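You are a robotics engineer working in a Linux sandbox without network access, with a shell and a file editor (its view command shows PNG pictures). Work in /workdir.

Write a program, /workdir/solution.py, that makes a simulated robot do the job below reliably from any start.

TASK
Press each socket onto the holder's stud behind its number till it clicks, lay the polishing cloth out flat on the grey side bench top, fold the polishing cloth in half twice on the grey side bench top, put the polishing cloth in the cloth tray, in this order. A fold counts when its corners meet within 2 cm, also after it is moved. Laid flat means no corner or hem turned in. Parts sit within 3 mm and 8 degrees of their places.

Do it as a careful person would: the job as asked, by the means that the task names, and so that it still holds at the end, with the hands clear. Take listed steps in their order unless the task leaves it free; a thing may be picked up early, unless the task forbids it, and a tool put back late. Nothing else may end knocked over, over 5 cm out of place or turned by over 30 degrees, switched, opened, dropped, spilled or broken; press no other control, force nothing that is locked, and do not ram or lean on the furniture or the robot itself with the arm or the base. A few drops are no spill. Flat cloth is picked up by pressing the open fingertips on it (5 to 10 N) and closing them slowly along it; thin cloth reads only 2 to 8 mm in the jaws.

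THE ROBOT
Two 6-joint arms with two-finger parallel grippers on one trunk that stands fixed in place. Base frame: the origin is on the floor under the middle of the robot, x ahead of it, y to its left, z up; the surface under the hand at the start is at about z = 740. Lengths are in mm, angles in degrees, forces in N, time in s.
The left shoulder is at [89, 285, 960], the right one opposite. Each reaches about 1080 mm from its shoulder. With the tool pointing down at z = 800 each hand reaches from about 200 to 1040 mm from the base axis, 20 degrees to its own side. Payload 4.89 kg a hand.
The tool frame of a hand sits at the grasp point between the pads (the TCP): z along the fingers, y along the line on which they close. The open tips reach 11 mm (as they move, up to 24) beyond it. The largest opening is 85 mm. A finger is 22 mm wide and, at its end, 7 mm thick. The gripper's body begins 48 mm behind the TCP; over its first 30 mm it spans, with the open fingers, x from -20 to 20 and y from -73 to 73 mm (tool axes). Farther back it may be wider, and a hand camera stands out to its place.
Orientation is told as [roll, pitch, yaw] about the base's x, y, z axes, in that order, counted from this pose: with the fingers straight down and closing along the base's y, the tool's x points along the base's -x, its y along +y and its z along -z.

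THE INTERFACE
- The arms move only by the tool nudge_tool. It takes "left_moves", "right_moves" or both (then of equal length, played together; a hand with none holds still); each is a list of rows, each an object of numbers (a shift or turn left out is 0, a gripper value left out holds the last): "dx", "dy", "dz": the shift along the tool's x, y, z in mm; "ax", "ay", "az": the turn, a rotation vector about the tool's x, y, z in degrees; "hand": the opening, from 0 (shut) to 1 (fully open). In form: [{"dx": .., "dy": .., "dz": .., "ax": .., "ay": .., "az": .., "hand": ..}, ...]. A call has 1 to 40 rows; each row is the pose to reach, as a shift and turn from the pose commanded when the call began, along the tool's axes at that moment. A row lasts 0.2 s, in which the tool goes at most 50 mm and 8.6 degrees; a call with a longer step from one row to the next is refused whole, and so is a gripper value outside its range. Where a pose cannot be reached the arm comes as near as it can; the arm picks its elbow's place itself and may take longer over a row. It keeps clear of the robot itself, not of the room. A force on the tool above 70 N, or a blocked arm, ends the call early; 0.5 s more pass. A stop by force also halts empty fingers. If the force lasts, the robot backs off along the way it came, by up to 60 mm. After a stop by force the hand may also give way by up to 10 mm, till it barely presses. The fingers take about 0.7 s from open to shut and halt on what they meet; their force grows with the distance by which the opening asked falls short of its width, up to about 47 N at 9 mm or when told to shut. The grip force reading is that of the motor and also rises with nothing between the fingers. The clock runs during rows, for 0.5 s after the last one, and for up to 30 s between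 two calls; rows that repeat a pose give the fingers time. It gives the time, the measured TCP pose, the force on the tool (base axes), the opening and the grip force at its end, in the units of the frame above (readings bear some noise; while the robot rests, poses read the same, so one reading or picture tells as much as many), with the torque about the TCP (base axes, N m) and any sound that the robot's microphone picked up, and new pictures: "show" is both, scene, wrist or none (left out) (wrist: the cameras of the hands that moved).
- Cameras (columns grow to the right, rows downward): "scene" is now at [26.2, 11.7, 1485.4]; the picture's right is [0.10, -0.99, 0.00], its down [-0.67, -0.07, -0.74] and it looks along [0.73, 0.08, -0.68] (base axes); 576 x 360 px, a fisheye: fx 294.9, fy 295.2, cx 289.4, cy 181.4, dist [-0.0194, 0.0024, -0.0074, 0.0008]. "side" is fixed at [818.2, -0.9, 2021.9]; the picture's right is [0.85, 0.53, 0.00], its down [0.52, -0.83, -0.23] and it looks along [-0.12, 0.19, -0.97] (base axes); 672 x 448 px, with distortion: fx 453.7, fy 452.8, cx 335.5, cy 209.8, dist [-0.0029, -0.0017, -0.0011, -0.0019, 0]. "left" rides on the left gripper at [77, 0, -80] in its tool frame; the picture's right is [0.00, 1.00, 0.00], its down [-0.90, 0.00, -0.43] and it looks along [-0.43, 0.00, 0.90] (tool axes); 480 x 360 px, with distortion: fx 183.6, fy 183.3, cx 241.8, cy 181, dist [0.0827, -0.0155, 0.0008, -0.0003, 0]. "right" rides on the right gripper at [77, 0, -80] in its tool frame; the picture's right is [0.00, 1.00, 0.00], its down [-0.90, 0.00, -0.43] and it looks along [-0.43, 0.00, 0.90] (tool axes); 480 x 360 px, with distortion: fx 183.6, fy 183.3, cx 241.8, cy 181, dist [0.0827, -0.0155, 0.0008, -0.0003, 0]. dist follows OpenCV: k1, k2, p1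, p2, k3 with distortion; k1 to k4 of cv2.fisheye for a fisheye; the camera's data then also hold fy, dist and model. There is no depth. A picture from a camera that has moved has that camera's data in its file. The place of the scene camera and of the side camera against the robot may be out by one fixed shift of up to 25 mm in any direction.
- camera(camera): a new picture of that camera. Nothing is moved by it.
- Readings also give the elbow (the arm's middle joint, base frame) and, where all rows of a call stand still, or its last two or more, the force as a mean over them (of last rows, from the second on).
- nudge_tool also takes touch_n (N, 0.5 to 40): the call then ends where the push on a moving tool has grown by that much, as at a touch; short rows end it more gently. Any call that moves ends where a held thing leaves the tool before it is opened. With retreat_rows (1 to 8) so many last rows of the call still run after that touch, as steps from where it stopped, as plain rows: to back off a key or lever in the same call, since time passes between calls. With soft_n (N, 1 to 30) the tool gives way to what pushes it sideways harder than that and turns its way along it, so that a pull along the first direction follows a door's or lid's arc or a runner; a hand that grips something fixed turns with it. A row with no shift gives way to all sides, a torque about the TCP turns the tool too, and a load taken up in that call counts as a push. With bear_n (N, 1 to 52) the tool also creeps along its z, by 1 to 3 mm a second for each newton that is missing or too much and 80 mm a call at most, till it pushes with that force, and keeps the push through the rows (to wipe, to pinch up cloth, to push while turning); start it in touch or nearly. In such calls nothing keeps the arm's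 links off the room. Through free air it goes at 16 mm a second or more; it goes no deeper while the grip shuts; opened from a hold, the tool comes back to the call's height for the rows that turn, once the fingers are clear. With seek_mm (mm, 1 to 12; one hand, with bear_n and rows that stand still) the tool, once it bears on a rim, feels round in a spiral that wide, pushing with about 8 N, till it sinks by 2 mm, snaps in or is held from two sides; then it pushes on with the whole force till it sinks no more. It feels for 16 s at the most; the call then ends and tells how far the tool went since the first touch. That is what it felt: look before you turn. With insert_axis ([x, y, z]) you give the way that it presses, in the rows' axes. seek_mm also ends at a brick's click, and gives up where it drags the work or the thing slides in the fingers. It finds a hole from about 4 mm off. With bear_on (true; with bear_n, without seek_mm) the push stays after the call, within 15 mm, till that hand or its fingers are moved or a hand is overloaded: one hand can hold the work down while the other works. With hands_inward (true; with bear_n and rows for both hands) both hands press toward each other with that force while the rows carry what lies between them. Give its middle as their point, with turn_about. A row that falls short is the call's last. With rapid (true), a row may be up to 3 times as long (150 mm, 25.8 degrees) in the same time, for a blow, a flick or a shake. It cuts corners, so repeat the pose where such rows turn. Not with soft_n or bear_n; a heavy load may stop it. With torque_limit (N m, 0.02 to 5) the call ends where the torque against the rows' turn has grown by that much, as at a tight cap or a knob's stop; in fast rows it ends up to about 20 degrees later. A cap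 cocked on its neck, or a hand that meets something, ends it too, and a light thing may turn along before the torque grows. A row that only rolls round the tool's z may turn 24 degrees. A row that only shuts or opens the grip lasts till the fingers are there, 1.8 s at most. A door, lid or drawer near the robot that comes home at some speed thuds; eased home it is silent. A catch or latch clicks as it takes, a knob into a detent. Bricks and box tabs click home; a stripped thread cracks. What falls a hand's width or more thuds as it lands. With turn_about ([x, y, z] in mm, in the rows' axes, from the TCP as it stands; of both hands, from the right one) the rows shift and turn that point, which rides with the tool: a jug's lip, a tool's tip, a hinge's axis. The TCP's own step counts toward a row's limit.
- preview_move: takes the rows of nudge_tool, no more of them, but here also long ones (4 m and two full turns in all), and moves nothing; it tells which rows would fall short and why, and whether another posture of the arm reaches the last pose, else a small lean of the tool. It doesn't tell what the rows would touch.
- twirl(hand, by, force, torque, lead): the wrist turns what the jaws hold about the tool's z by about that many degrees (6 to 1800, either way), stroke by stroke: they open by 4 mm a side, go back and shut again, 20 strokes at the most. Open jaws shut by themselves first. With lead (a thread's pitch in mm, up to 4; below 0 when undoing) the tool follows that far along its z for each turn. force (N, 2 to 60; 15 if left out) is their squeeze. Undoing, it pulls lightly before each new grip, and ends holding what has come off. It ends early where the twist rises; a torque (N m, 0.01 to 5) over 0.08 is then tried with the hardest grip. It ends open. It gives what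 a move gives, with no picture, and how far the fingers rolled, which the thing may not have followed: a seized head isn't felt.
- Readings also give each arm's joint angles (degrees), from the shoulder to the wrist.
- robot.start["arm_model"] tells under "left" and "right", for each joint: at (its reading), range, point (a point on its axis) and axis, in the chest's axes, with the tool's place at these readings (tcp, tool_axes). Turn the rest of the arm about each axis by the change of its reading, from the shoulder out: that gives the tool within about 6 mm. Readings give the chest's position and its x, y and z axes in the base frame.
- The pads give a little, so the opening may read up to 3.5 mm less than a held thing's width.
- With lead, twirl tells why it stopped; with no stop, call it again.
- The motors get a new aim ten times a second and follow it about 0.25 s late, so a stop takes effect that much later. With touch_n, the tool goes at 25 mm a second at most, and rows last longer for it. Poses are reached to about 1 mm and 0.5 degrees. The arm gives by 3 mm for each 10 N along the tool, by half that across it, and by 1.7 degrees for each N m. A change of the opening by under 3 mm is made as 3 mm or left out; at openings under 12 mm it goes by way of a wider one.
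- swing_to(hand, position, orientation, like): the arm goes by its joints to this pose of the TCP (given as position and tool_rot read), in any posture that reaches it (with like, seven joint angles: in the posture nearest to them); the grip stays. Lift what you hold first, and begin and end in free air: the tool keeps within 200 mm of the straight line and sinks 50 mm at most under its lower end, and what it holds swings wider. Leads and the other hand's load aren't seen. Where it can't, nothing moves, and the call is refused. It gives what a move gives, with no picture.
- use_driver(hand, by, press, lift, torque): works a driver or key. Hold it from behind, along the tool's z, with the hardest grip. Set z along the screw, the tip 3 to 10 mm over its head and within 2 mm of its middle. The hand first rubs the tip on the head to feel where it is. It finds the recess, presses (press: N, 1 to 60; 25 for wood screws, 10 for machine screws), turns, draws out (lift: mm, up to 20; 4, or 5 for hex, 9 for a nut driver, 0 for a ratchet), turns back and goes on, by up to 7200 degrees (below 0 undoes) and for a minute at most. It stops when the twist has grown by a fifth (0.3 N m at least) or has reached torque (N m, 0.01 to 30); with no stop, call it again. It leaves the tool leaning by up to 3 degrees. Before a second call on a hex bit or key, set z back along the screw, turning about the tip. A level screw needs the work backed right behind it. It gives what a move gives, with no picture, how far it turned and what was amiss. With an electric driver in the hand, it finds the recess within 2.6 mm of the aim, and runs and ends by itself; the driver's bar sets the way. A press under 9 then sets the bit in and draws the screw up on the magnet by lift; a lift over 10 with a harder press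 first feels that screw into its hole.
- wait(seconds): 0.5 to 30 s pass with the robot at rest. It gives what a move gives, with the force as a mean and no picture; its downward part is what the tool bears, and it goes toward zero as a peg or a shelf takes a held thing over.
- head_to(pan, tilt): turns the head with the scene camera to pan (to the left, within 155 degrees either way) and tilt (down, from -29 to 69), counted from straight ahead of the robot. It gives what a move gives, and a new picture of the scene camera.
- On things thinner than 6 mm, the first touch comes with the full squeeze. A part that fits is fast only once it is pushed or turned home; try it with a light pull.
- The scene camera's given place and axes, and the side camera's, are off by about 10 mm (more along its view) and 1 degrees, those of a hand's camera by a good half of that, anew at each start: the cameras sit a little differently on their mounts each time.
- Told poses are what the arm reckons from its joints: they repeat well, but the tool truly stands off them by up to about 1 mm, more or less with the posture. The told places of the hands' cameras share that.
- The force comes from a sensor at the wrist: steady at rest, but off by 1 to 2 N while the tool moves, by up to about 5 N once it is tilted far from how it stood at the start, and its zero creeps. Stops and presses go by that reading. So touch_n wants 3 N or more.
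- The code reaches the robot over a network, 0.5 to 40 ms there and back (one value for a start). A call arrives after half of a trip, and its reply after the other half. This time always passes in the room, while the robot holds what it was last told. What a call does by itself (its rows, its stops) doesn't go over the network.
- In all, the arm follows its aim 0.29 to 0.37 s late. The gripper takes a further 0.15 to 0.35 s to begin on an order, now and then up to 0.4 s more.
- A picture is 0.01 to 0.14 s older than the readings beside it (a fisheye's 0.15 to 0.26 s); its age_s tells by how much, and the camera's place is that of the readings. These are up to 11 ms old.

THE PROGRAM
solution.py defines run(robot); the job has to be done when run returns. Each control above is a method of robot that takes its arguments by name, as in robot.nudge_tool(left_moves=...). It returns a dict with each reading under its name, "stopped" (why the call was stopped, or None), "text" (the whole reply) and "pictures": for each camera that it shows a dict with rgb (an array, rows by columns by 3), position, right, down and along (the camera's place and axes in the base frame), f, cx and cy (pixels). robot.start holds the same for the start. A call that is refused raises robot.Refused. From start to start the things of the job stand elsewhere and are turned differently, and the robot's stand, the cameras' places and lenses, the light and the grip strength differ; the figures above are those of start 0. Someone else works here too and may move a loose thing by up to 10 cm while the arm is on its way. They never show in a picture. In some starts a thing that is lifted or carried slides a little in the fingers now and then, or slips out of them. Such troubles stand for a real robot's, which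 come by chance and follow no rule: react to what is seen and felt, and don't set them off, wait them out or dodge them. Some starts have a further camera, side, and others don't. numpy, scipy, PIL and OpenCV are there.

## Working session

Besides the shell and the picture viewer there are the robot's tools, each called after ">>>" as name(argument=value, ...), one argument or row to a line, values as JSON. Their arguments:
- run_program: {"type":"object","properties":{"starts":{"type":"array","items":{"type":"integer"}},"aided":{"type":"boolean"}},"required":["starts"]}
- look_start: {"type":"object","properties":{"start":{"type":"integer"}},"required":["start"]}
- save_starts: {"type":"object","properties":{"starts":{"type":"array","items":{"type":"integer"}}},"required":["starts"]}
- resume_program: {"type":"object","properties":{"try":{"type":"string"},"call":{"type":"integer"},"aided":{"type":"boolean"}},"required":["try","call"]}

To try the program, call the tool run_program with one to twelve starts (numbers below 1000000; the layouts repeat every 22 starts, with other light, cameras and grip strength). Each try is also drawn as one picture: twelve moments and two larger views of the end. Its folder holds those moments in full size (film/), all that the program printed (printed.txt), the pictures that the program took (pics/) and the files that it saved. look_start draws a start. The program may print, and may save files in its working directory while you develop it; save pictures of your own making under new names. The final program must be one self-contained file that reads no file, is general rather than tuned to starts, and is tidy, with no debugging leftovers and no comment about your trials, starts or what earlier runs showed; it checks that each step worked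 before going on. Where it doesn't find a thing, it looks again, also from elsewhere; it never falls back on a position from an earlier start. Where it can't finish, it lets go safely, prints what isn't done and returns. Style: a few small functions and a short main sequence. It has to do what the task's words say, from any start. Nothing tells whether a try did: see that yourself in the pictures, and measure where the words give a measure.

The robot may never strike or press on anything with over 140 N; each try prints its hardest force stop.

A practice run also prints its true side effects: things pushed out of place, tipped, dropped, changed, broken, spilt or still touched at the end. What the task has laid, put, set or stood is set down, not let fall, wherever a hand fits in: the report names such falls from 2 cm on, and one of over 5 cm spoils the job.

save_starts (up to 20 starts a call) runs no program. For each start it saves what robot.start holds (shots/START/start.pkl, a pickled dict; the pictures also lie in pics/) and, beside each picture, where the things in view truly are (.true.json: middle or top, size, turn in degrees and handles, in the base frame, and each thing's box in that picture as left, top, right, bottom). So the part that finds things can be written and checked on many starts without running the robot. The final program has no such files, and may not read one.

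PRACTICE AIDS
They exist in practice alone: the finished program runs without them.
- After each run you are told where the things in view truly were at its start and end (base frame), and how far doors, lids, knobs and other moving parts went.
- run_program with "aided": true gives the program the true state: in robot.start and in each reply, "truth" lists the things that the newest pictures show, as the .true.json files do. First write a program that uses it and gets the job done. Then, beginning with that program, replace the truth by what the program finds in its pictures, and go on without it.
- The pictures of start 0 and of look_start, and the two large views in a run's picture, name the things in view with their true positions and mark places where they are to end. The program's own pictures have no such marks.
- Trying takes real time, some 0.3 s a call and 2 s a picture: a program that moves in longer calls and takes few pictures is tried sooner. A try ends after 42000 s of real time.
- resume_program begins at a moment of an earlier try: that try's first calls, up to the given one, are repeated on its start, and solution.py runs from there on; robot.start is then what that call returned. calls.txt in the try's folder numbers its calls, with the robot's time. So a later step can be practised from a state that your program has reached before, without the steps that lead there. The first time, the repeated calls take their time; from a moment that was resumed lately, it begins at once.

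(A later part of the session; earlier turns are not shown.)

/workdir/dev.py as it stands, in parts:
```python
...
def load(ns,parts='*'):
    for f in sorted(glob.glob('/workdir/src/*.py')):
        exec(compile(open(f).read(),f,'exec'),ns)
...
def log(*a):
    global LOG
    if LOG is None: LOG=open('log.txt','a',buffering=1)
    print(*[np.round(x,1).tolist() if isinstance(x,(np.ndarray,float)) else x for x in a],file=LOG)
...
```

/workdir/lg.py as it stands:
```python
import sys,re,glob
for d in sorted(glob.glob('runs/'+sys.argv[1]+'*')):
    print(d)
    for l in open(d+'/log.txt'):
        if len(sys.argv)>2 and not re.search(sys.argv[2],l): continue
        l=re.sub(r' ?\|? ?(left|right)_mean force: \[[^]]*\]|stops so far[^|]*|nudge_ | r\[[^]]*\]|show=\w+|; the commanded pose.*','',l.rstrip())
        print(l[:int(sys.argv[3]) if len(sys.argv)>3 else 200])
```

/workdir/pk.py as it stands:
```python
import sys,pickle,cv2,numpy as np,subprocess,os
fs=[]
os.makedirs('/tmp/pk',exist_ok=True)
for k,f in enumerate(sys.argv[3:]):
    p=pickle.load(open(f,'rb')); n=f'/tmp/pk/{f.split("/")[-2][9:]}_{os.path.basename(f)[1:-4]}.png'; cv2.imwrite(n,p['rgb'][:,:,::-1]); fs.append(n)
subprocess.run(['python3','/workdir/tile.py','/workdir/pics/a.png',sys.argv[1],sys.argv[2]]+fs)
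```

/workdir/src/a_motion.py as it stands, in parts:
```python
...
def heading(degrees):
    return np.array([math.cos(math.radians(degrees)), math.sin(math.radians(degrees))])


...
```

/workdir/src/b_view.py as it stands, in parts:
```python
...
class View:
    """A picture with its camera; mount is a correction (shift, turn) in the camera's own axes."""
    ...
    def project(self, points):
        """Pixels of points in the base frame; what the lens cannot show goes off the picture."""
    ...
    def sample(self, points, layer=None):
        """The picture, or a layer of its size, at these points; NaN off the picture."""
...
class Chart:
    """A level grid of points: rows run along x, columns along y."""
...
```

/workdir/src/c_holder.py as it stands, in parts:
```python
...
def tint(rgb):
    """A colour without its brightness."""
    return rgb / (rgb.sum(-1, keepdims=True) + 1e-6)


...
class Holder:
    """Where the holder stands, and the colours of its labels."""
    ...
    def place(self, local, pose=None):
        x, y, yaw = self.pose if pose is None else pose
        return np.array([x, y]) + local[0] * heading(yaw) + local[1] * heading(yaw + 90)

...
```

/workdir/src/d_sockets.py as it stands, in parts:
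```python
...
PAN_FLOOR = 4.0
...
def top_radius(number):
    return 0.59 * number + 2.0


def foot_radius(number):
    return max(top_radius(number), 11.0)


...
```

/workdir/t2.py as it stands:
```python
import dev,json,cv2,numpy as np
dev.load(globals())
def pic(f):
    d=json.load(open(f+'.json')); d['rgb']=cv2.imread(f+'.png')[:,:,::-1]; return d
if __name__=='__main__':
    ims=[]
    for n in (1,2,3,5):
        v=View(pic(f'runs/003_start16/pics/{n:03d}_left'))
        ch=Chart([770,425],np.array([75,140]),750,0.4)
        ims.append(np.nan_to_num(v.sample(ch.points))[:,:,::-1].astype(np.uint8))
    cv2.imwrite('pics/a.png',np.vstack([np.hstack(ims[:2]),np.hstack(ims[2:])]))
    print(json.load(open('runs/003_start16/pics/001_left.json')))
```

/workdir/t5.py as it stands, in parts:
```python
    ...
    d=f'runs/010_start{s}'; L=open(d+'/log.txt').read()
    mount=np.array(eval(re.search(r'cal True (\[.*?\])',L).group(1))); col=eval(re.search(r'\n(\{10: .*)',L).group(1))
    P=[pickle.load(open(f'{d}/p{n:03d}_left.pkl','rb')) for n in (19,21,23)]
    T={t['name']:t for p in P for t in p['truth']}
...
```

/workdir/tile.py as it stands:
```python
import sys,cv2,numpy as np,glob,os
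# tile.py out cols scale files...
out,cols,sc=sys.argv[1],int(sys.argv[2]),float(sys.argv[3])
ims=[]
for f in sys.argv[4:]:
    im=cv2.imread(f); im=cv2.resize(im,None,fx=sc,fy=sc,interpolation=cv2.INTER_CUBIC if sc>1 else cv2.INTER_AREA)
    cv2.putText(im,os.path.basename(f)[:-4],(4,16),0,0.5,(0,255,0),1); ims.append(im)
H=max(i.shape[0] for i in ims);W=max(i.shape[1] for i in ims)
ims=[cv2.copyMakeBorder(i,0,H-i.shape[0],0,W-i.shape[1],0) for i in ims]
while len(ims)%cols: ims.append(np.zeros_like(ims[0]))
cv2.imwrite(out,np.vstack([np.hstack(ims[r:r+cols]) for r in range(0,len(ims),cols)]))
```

```bash
cd /workdir && grep -E '^(cal|found|top|holder|PROF)' runs/011_start3/log.txt | cut -c1-420 | sed 's/, /,/g'; grep -E 'leant|left the|heard' runs/011_start3/log.txt | sed -E 's/ r\[[^]]*\]//' | cut -c1-150; python3 lg.py 011_start2 . 150 | tail -16
```

```text
holder [815.1,330.5,-0.2]
cal True [-6.32,4.81,8.93,0.15,0.23,-0.21] [820.4,324.5,0.1] 0.25367560647262427 {'name': 'socket holder','centre': [820.0,325.0,751.0],'size': [252.0,124.0,22.0],'yaw': -90.0,'tilt': 0,'foot_top_z': [740.0,762.0]}
found 10 0.17 [619.3,398.2,782.3]
found 11 0.22 [679.8,374.2,782.3]
found 12 0.21 [619.8,252.9,782.3]
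found 13 0.17 [679.9,277.7,782.3]
found 14 0.19 [680.0,471.6,782.3]
found 15 0.23 [620.0,301.1,782.3]
found 17 0.18 [679.3,325.1,782.3]
found 19 0.23 [619.9,349.8,782.3]
found 21 0.21 [679.6,422.9,782.3]
found 22 0.23 [620.3,446.8,782.3]
found 24 0.21 [679.5,228.9,782.3]
top 10 [619.3,398.6,783.2] [np.float32(0.24),np.float32(0.25)]
holder 7 [819.9,324.4,0.1] inhand [0.5,5.5,7.0] [-0.8,5.7,7.0] 0.25 off [2.5,0.0,0.0]
PROF 10 [2.5,0.0] 11.3:2(-0.1,0.6|-0,0) 11.3:6 11.3:8 11.3:11 11.3:13(-0.1,0.5|-3,1) 11.2:16 11.1:18 10.9:20 10.6:23(0.3,0.4|-3,2) 10.4:25 9.0:26 7.5:24 5.7:25(0.6,-0.4|-4,-0) 4.8:26 4.4:29 3.6:30 2.1:30(0.5,-1.2|-4,-0) 2.1:32 1.0:33 0.1:34(0.6,-1.5|-5,-2)
top 11 [680.0,373.7,781.1] [np.float32(0.23),np.float32(0.25)]
holder 7 [820.3,324.7,0.1] inhand [0.3,5.0,6.5] [-0.5,4.6,6.5] 0.24 off [0.0,0.0,0.0]
PROF 11 [0.0,0.0] 11.0:0(-0.7,0.3|-0,-0) 9.9:1 8.5:0 8.0:3 7.8:5(-0.7,-0.4|-1,-1) 7.3:8 7.1:10 6.7:13 3.9:11(-0.7,-1.1|-3,-3) 3.8:14 3.6:15 3.0:17 2.8:19(-0.4,-1.4|-6,-2) 2.4:21 -1.0:18*(-0.5,-1.4|-8,-2)
top 12 [620.1,252.6,782.1] [np.float32(0.25),np.float32(0.24)]
holder 7 [820.4,324.6,0.1] inhand [0.2,5.5,6.1] [-0.8,4.9,6.1] 0.24 off [0.0,0.0,0.0]
PROF 12 [0.0,0.0] 11.7:1(0.0,-0.0|0,-0) 9.6:0 9.2:2 8.8:5 8.2:7(-0.6,-0.4|-2,-0) 8.2:9 7.9:12 7.7:14 7.5:16(-0.6,-0.8|-4,-1) 7.4:19 6.9:22 3.9:19 3.9:21(-0.6,-1.2|-8,-1) 3.7:25 2.3:24 -0.3:22*(-0.8,-1.4|-9,-1)
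top 13 [680.4,276.6,781.1] [np.float32(0.23),np.float32(0.22)]
holder 7 [820.4,324.2,0.1] inhand [0.1,5.6,6.4] [-0.5,4.7,6.4] 0.22 off [0.0,0.0,0.0]
PROF 13 [0.0,0.0] 11.4:0(0.1,0.5|0,-1) 10.1:1 8.2:1 8.0:3 7.6:5(0.2,-0.6|-1,-0) 7.4:8 7.1:10 6.8:13 6.7:15(-0.2,-0.8|-3,-1) 6.6:17 6.2:20 3.3:17 3.3:19(-0.4,-1.0|-8,-0) 3.2:23 2.9:24 2.1:25 1.6:28(-0.5,-0.9|-10,0) 1.1:30 -3.1:26*(-0.7,-1.3|-10,0)
top 14 [679.5,470.7,783.3] [np.float32(0.24),np.float32(0.21)]
holder 7 [820.5,324.8,0.1] inhand [0.6,6.0,5.1] [-0.6,5.8,5.1] 0.21 off [0.0,0.0,0.0]
PROF 14 [0.0,0.0] 11.6:1(-0.3,0.2|-0,-0) 10.5:1 10.2:3 9.7:5 9.2:8(-0.5,-0.6|-2,-0) 9.0:13 9.0:13 8.4:15 8.4:17(-0.4,-0.9|-7,-1) 8.3:20 8.2:22 3.6:16 3.6:18(-0.8,-1.1|-7,-1) 1.3:18*(-0.5,-1.2|-7,-1)
top 15 [620.1,300.7,781.5] [np.float32(0.22),np.float32(0.2)]
holder 7 [820.5,324.4,0.1] inhand [0.4,6.1,5.6] [0.4,5.5,5.6] 0.22 off [1.0,0.0,0.0]
PROF 15 [1.0,0.0] 11.9:0(-0.3,-0.1|-0,-0) 10.5:1 8.8:1 8.4:3 8.0:5(-0.4,-0.4|-1,-1) 7.5:7 7.2:10 7.2:12 7.2:15(-0.5,-1.0|-6,-1) 7.1:17 3.3:14 3.3:16 2.0:18(-0.9,-1.4|-7,-0) 0.7:18 -1.0:19*(-1.0,-1.6|-6,-1)
top 17 [680.4,325.1,781.4] [np.float32(0.22),np.float32(0.16)]
holder 7 [820.3,324.5,0.1] inhand [0.2,6.5,5.2] [0.2,6.2,5.2] 0.2 off [0.0,1.0,0.0]
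PROF 17 [0.0,1.0] 10.5:1(-0.0,-0.4|-0,-0) 9.0:1 7.5:1 6.5:1 4.5:1(0.2,-0.4|-0,-0) 3.4:1 3.3:5 3.3:7 3.3:10(-0.0,-0.6|-3,1) 3.2:13 2.8:15 2.7:17 2.4:21(0.7,-1.9|-5,-2) 2.4:23 2.3:26 2.3:29 2.2:32(0.9,-2.2|-8,-2) 2.1:35(0.9,-2.4|-6,-2)
top 19 [619.3,349.5,783.1] [np.float32(0.21),np.float32(0.15)]
holder 7 [820.3,324.4,0.1] inhand [0.3,5.8,6.4] [-0.3,6.4,6.4] 0.2 off [0.0,-1.0,0.0]
PROF 19 [0.0,-1.0] 12.9:5(0.2,0.1|-1,1) 12.6:8 12.4:10 12.2:14 12.2:16(0.2,0.2|-5,4) 11.3:18 11.3:21 11.2:23 11.2:27(0.3,0.3|-7,4) 3.8:21*(0.0,0.1|-8,2)
top 21 [679.8,422.4,783.3] [np.float32(0.21),np.float32(0.16)]
holder 7 [820.5,324.6,0.1] inhand [-0.5,5.8,5.8] [0.0,6.3,5.8] 0.2 off [-1.5,0.0,0.0]
PROF 21 [-1.5,0.0] 25.7:28(4.0,-5.0|3,-9) 25.5:30 21.2:24 21.0:26 20.5:28(3.7,-5.3|3,-9) 19.4:28 17.3:28 15.8:29 15.3:30(3.2,-6.6|1,-12) 14.1:30 6.8:18 6.9:21 6.0:23(1.9,-9.4|-2,-21) 4.4:23 4.2:24 2.7:25 1.0:25(2.0,-11.1|0,-23) 0.8:25 -1.4:26 -1.7:28 -4.0:26(2.3,-12.5|-1,-27) -4.8:27
top 22 [620.0,446.8,782.9] [np.float32(0.2),np.float32(0.16)]
holder 7 [820.5,325.4,0.1] inhand [-0.3,5.1,6.8] [-0.2,5.8,6.8] 0.2 off [0.0,1.5,0.0]
PROF 22 [0.0,1.5] 15.1:10(0.4,-3.6|0,-7) 15.1:14 15.1:16 15.0:18 14.7:21(0.1,-3.9|-4,-7) 13.5:22 12.9:23 8.9:18 8.9:21(-0.2,-6.0|-4,-13) 8.9:23 8.7:26 8.5:29 8.5:31(0.0,-6.0|-7,-12) 6.0:30 6.0:33 6.0:35(0.0,-6.0|-9,-11)
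top 24 [679.9,228.2,783.3] [np.float32(0.21),np.float32(0.16)]
holder 6 [820.5,326.0,0.1] inhand [0.1,5.6,6.5] [-0.5,5.8,6.5] 0.2 off [0.0,-2.0,0.0]
PROF 24 [0.0,-2.0] 15.6:10(0.9,-3.5|-1,-8) 15.1:10 13.5:11 13.4:14 13.1:16(0.9,-3.8|-2,-7) 12.1:16 12.0:18 11.1:20 10.9:22(1.3,-5.5|-3,-9) 9.2:21 9.0:23 4.9:21 4.8:23(0.4,-4.8|-7,-8) 4.7:25 4.5:29 3.5:30 3.4:34(0.2,-4.0|-10,-5) 3.1:35(0.1,-3.8|-8,-5)
#87 nudge_  t=103.5 (1s) L[860.2,381.8,782.7] F[-7.8,-1.7,18.4] g21.5/43 heard: snap
#117 nudge_  t=134.7 (2s) L[860.4,339.3,783.9] F[-8.6,-0.9,21.9] g21.5/43 heard: snap
#150 nudge_  t=167.6 (2s) L[860.3,297.3,780.8] F[-9.7,0.3,25.6] g21.5/43 heard: snap
#178 nudge_  t=196.7 (2s) L[860.6,254.8,786.4] F[-7.4,-0.8,17.9] g21.5/43 heard: snap
#207 nudge_  t=226.7 (2s) L[860.3,212.4,783.7] F[-6.3,-0.9,18.6] g22.0/43 heard: snap
#220 nudge_  t=241.4 (3s) L[797.5,420.6,835.2] F[-0.1,-0.7,0.7] g0.0/34 stopped in row 5 (left hand): the held thing left the tool; the commanded pose
#263 nudge_  t=284.8 (2s) L[798.6,368.1,787.6] F[-8.2,1.8,20.6] g25.5/43 heard: snap
#5 feel_plate t=11.1 (1s) L[766.4,420.8,833.4] F[0.0,-0.2,-0.2] g0.0/34
z 753.2
#6 look t=14.4 (3s) L[816.5,421.1,903.3] F[-0.1,-0.2,-0.2] g0.0/34
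#7 camera look t=None (1s) camera=left
#8 look t=17.5 (3s) L[816.9,422.0,893.3] F[-0.1,-0.3,0.3] g0.0/34
#9 camera look t=None (1s) camera=left
#10 look t=20.5 (3s) L[832.6,348.4,842.8] F[-0.3,-0.1,0.6] g0.0/34
#11 camera look t=None (1s) camera=left
#12 look t=23.5 (3s) L[816.8,381.4,892.9] F[0.4,-0.3,-0.1] g0.0/34
#13 camera look t=None (1s) camera=left
#14 look t=25.8 (2s) L[757.7,280.7,833.8] F[-1.3,0.2,1.5] g0.0/34
#15 camera look t=None (1s) camera=left
#16 look t=27.5 (2s) L[857.7,302.0,824.0] F[-1.3,0.1,1.6] g0.0/34
#17 camera look t=None (0s) camera=left
#18 look t=29.1 (1s) L[797.6,344.8,863.7] F[-1.1,-0.2,1.4] g0.0/34
#19 camera look t=None (0s) camera=left
```

```bash
cd /workdir && for d in runs/00[5-9]* runs/01*; do grep -H -B2 'left the tool' $d/log.txt 2>/dev/null | grep -v CLOTH | sed -E 's/ r\[[^]]*\]//g; s/nudge_ //; s/ F\[[^]]*\]//g; s/runs.//; s/.log.txt//; s/(stopped in row [0-9]+).*/\1/' | cut -c1-150; done; sed -n '/^#148/,/^#160/p' runs/010_start0/log.txt | grep -v camera | sed -E 's/ r\[[^]]*\]//g; s/nudge_ //' | cut -c1-110; ls runs/011_start3/*.pkl | tail -3
```

```text
007_start0-{'left': True, 'right': True}
007_start0:#27 hold_out t=71.3 (7s) L[857.1,256.7,967.0] g0.0/38 R[856.5,-147.1,963.6] g10.8/47 stops so far: 1, the hardest at 70 N | stopped in row 
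--
007_start0-#33 lay_down t=103.8 (5s) L[856.7,251.0,766.1] g54.0/5 R[854.5,-170.4,769.1] g50.1/0 stops so far: 1, the hardest at 70 N
007_start0:#34 lay_down t=104.8 (2s) L[857.9,250.0,813.5] g49.7/0 R[855.4,-170.3,821.9] g50.1/0 stops so far: 1, the hardest at 70 N | stopped in row 
010_start3-#29  t=39.0 (2s) L[620.7,398.3,800.1] g15.2/43 stops so far: 1
010_start3-#30  t=40.2 (2s) L[619.8,398.9,838.1] g15.2/43 stops so far: 1
010_start3:#31 look t=42.1 (2s) L[859.6,429.4,838.0] g0.0/34 stops so far: 1 | stopped in row 7
011_start3-#219 camera look t=None (1s) camera=left 
011_start3-holder 7 [820.3, 324.5, 0.1] inhand [0.2, 6.5, 5.2] [0.2, 6.2, 5.2] 0.2 off [0.0, 1.0, 0.0]
011_start3:#220  t=241.4 (3s) L[797.5,420.6,835.2] g0.0/34 stopped in row 5
#148  t=196.7 (2s) L[793.8,373.3,774.5] F[-2.5,0.5,4.6] g38.4/1 hardest press of base, trunk or arm so far: 36
#149  t=198.0 (3s) L[794.2,373.4,840.2] F[-0.4,0.0,-1.6] g28.3/3 heard: pop | hardest press of base, trunk or 
#150 look t=199.7 (2s) L[702.8,486.7,835.7] F[0.2,0.1,-0.1] g42.4/0 the left forearm leant on something, up to
#152 look t=200.6 (1s) L[696.3,486.4,835.4] F[-0.4,0.3,-0.3] g42.4/0 the left forearm leant on something, up t
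#154  t=201.7 (1s) L[682.4,485.9,826.8] F[-0.4,0.4,0.5] g42.4/0 the left forearm leant on something, up to 33 
#155  t=203.3 (1s) L[682.1,486.0,826.7] F[0.0,0.2,0.4] g0.0/30 the left forearm leant on something, up to 15 N
#156  t=204.4 (1s) L[663.5,487.4,830.6] F[0.1,0.5,0.3] g0.0/30 the left forearm leant on something, up to 29 N
#157 look t=206.3 (2s) L[794.5,323.1,837.1] F[-0.8,0.6,0.4] g0.0/30 the left forearm leant on something, up to
holder 7 [813.7, 373.4, 0.2]
#159  t=207.7 (1s) L[791.7,322.8,804.8] F[0.2,0.0,0.6] g0.0/31 hardest press of base, trunk or arm so far: 36 
#160  t=210.8 (4s) L[791.5,322.9,786.4] F[-0.3,0.4,1.3] g0.0/30 touch_n=6 hardest press of base, trunk or arm 
runs/011_start3/p341_left.pkl
runs/011_start3/p363_left.pkl
runs/011_start3/p366_left.pkl
```

```bash
cd /workdir && ls runs/011_start3/*.pkl | sed 's/.*\/p//; s/_left.pkl//' | tr '\n' ' '; cd runs/011_start3; python3 ../../pk.py 3 1.0 ./p0{21,31,36,58}_left.pkl ./p2{19,50}_left.pkl 2>&1 | tail -1
```

```text
002 007 009 011 013 015 017 019 021 023 025 027 029 031 036 060 063 065 070 089 092 094 099 119 122 124 129 152 155 157 162 180 183 185 190 209 212 214 219 241 244 246 251 265 268 270 275 301 304 306 311 331 334 336 341 363 366 FileNotFoundError: [Errno 2] No such file or directory: './p058_left.pkl'
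```

```bash
cd /workdir && python3 pk.py 3 1.0 runs/011_start3/p{021,031,060,219,251,366}_left.pkl
```

```text
(no output)
```

View /workdir/pics/a.png

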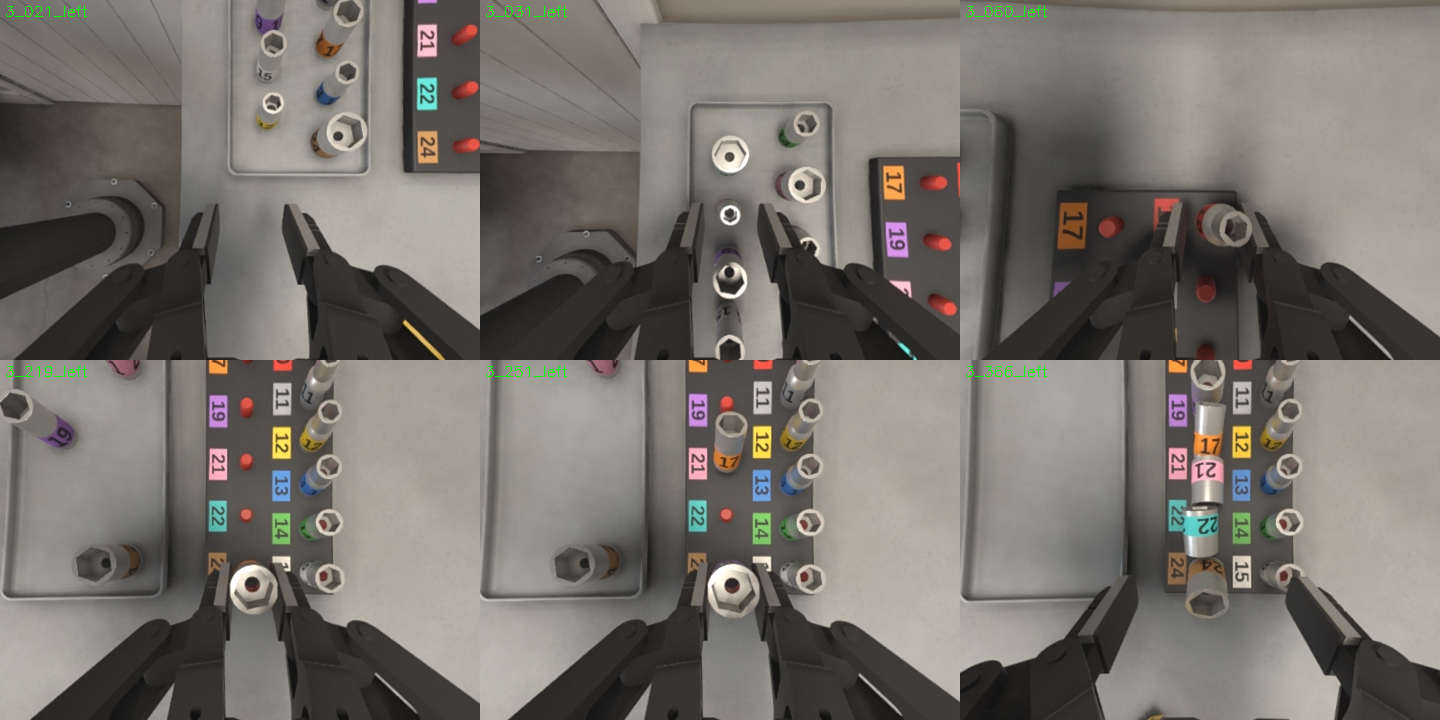

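```bash
cd /workdir && cat >> src/d_sockets.py <<'E'


def lying_socket(view, holder, number):
    """The likeliest place of this socket on its side as (score, middle, bearing of its open end)."""
    r = foot_radius(number)
    z = holder.z - PLATE + PAN_FLOOR + r
    chart = Chart(view.place[:2], 0.9 * (view.place[2] - z), z, 1.0)
    rgb = view.sample(chart.points)
    bright = np.nan_to_num(rgb.max(-1))
    slopes = [cv2.Sobel(np.log(bright + 20), -1, dx, 1 - dx) for dx in (0, 1)]
    stain = np.nan_to_num(np.abs(tint(rgb) - tint(holder.colours[number])).sum(-1), nan=1)
    inked = (bright < 0.6 * cv2.morphologyEx(bright, cv2.MORPH_CLOSE, np.ones((7, 7), np.uint8))).astype(np.float32)
    alike = cv2.morphologyEx(np.exp(-(stain / 0.15) ** 2).astype(np.float32), cv2.MORPH_CLOSE, np.ones((5, 5), np.uint8))
    free = np.all([np.linalg.norm(chart.points[..., :2] - holder.place(local), axis=-1) > 18 for local in [LABELS[number]]], 0)
    grid = np.moveaxis(np.mgrid[-28:29, -28:29], 0, -1)
    best = (0.0, None, None)
    for angle in range(0, 360, 6):
        u, v = grid @ heading(angle), grid @ heading(angle + 90)
        def mean(layer, zone):
            return cv2.filter2D(layer, -1, (zone / zone.sum()).astype(np.float32))
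        lengthwise, crosswise = (np.minimum(np.abs(slopes[0] * c + slopes[1] * s), 1.0).astype(np.float32)
                                 for c, s in (heading(angle), heading(angle + 90)))
        width = np.where(u > 2, top_radius(number), r)
        band, body = (u > -15) & (u < -2) & (abs(v) < r - 1), (u > 3) & (u < 17) & (abs(v) < width - 1)
        around = (u > -22) & (u < 8) & (abs(v) < r + 6) & ((u < -17) | (u > 1) | (abs(v) > r + 1))
        flanks = np.minimum(*(mean(crosswise - lengthwise, (abs(u) < 17) & (abs(side * v - width) < 1.2)) for side in (1, -1)))
        ends = np.minimum(*(mean(lengthwise, (abs(u - end) < 2.2) & (abs(v) < width - 3)) for end in (-19, 19)))
        score = (mean(alike, band) - 0.7 * mean(alike, around) + flanks + ends + mean(crosswise - 2 * lengthwise, body)
                 + 3 * np.minimum(mean(inked, band), 0.1) - 3 * mean(inked, body)) * free
        if score.max() > best[0]:
            best = (score.max(), chart.points[np.unravel_index(score.argmax(), score.shape)], angle)
    return best
E
cat > t6.py <<'E'
from t2 import *
import pickle,re,time,glob
from numpy import array,float32
def ctx(d):
    L=open(d+'/log.txt').read(); h=Holder(752.2)
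    m=re.search(r'cal True (\[.*?\]) (\[.*?\])',L); h.pose=np.array(eval(m.group(2))); h.colours=eval(re.search(r'\n(\{10: .*)',L).group(1))
    return np.array(eval(m.group(1))),h
if __name__=='__main__':
    cases=[]
    m,h=ctx('runs/010_start1'); fs=sorted(glob.glob('runs/010_start1/p*left.pkl'))
    for f in (fs[7],fs[9],fs[-1]): cases.append((View(pickle.load(open(f,'rb')),m),h,(13,11,15,19)))
    m,h=ctx('runs/011_start3'); cases.append((View(pickle.load(open('runs/011_start3/p366_left.pkl','rb')),m),h,(17,21,22,11,15)))
    h=Holder(752.2); h.colours=cases[0][1].colours; h.pose=np.array([770,425,0.])
    for n in (6,8): cases.append((View(pic(f'runs/003_start16/pics/{n:03d}_left'),np.array([-1.54,-4.34,3.17,.1,.66,.07])),h,(19,21,11,15)))
    ims=[]
    for v,h,ns in cases:
        im=cv2.resize(v.rgb[:,:,::-1].astype(np.uint8),None,fx=1,fy=1)
        for n in ns:
            t=time.time(); s,c,a=lying_socket(v,h,n); print(n,round(s,2),c.round(),a,round(time.time()-t,1),end=' | ')
            p=v.project(np.array([c-at(heading(a),0)*19,c+at(heading(a),0)*19])).astype(int)
            cv2.arrowedLine(im,tuple(p[0]),tuple(p[1]),(0,255,0) if s>1 else (0,0,255),1); cv2.putText(im,f'{n}:{s:.2f}',tuple(p[1]),0,0.4,(0,255,255))
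        print(); ims.append(im)
    cv2.imwrite('pics/a.png',np.vstack([np.hstack(ims[:3]),np.hstack(ims[3:])]))
E
python3 t6.py
```

```text
13 2.12 [753. 384. 755.] 108 3.3 | 11 1.53 [816. 442. 755.] 90 3.3 | 15 1.49 [816. 442. 755.] 90 3.3 | 19 1.67 [814. 460. 757.] 276 3.3 | 
13 2.08 [750. 380. 755.] 108 3.3 | 11 1.53 [878. 443. 755.] 180 3.4 | 15 1.41 [745. 591. 755.] 0 3.4 | 19 1.22 [814. 494. 757.] 84 3.4 | 
13 2.47 [746. 382. 755.] 102 3.5 | 11 1.54 [872. 302. 755.] 222 3.4 | 15 1.45 [872. 427. 755.] 0 3.5 | 19 1.46 [816. 459. 757.] 270 3.4 | 
17 2.11 [800. 352. 756.] 84 3.1 | 21 2.62 [799. 306. 759.] 270 3.1 | 22 2.08 [794. 254. 759.] 270 3.1 | 11 1.76 [795. 291. 755.] 102 3.1 | 15 1.66 [791. 307. 755.] 270 3.1 | 
19 2.58 [558. 445. 757.] 282 3.4 | 21 1.83 [713. 408. 759.] 270 3.4 | 11 1.8 [560. 425. 755.] 102 3.4 | 15 1.59 [716. 440. 755.] 90 3.4 | 
19 2.51 [559. 446. 757.] 282 2.9 | 21 1.73 [559. 444. 759.] 282 2.8 | 11 1.54 [553. 444. 755.] 282 2.8 | 15 1.57 [554. 444. 755.] 282 2.8 | 
```

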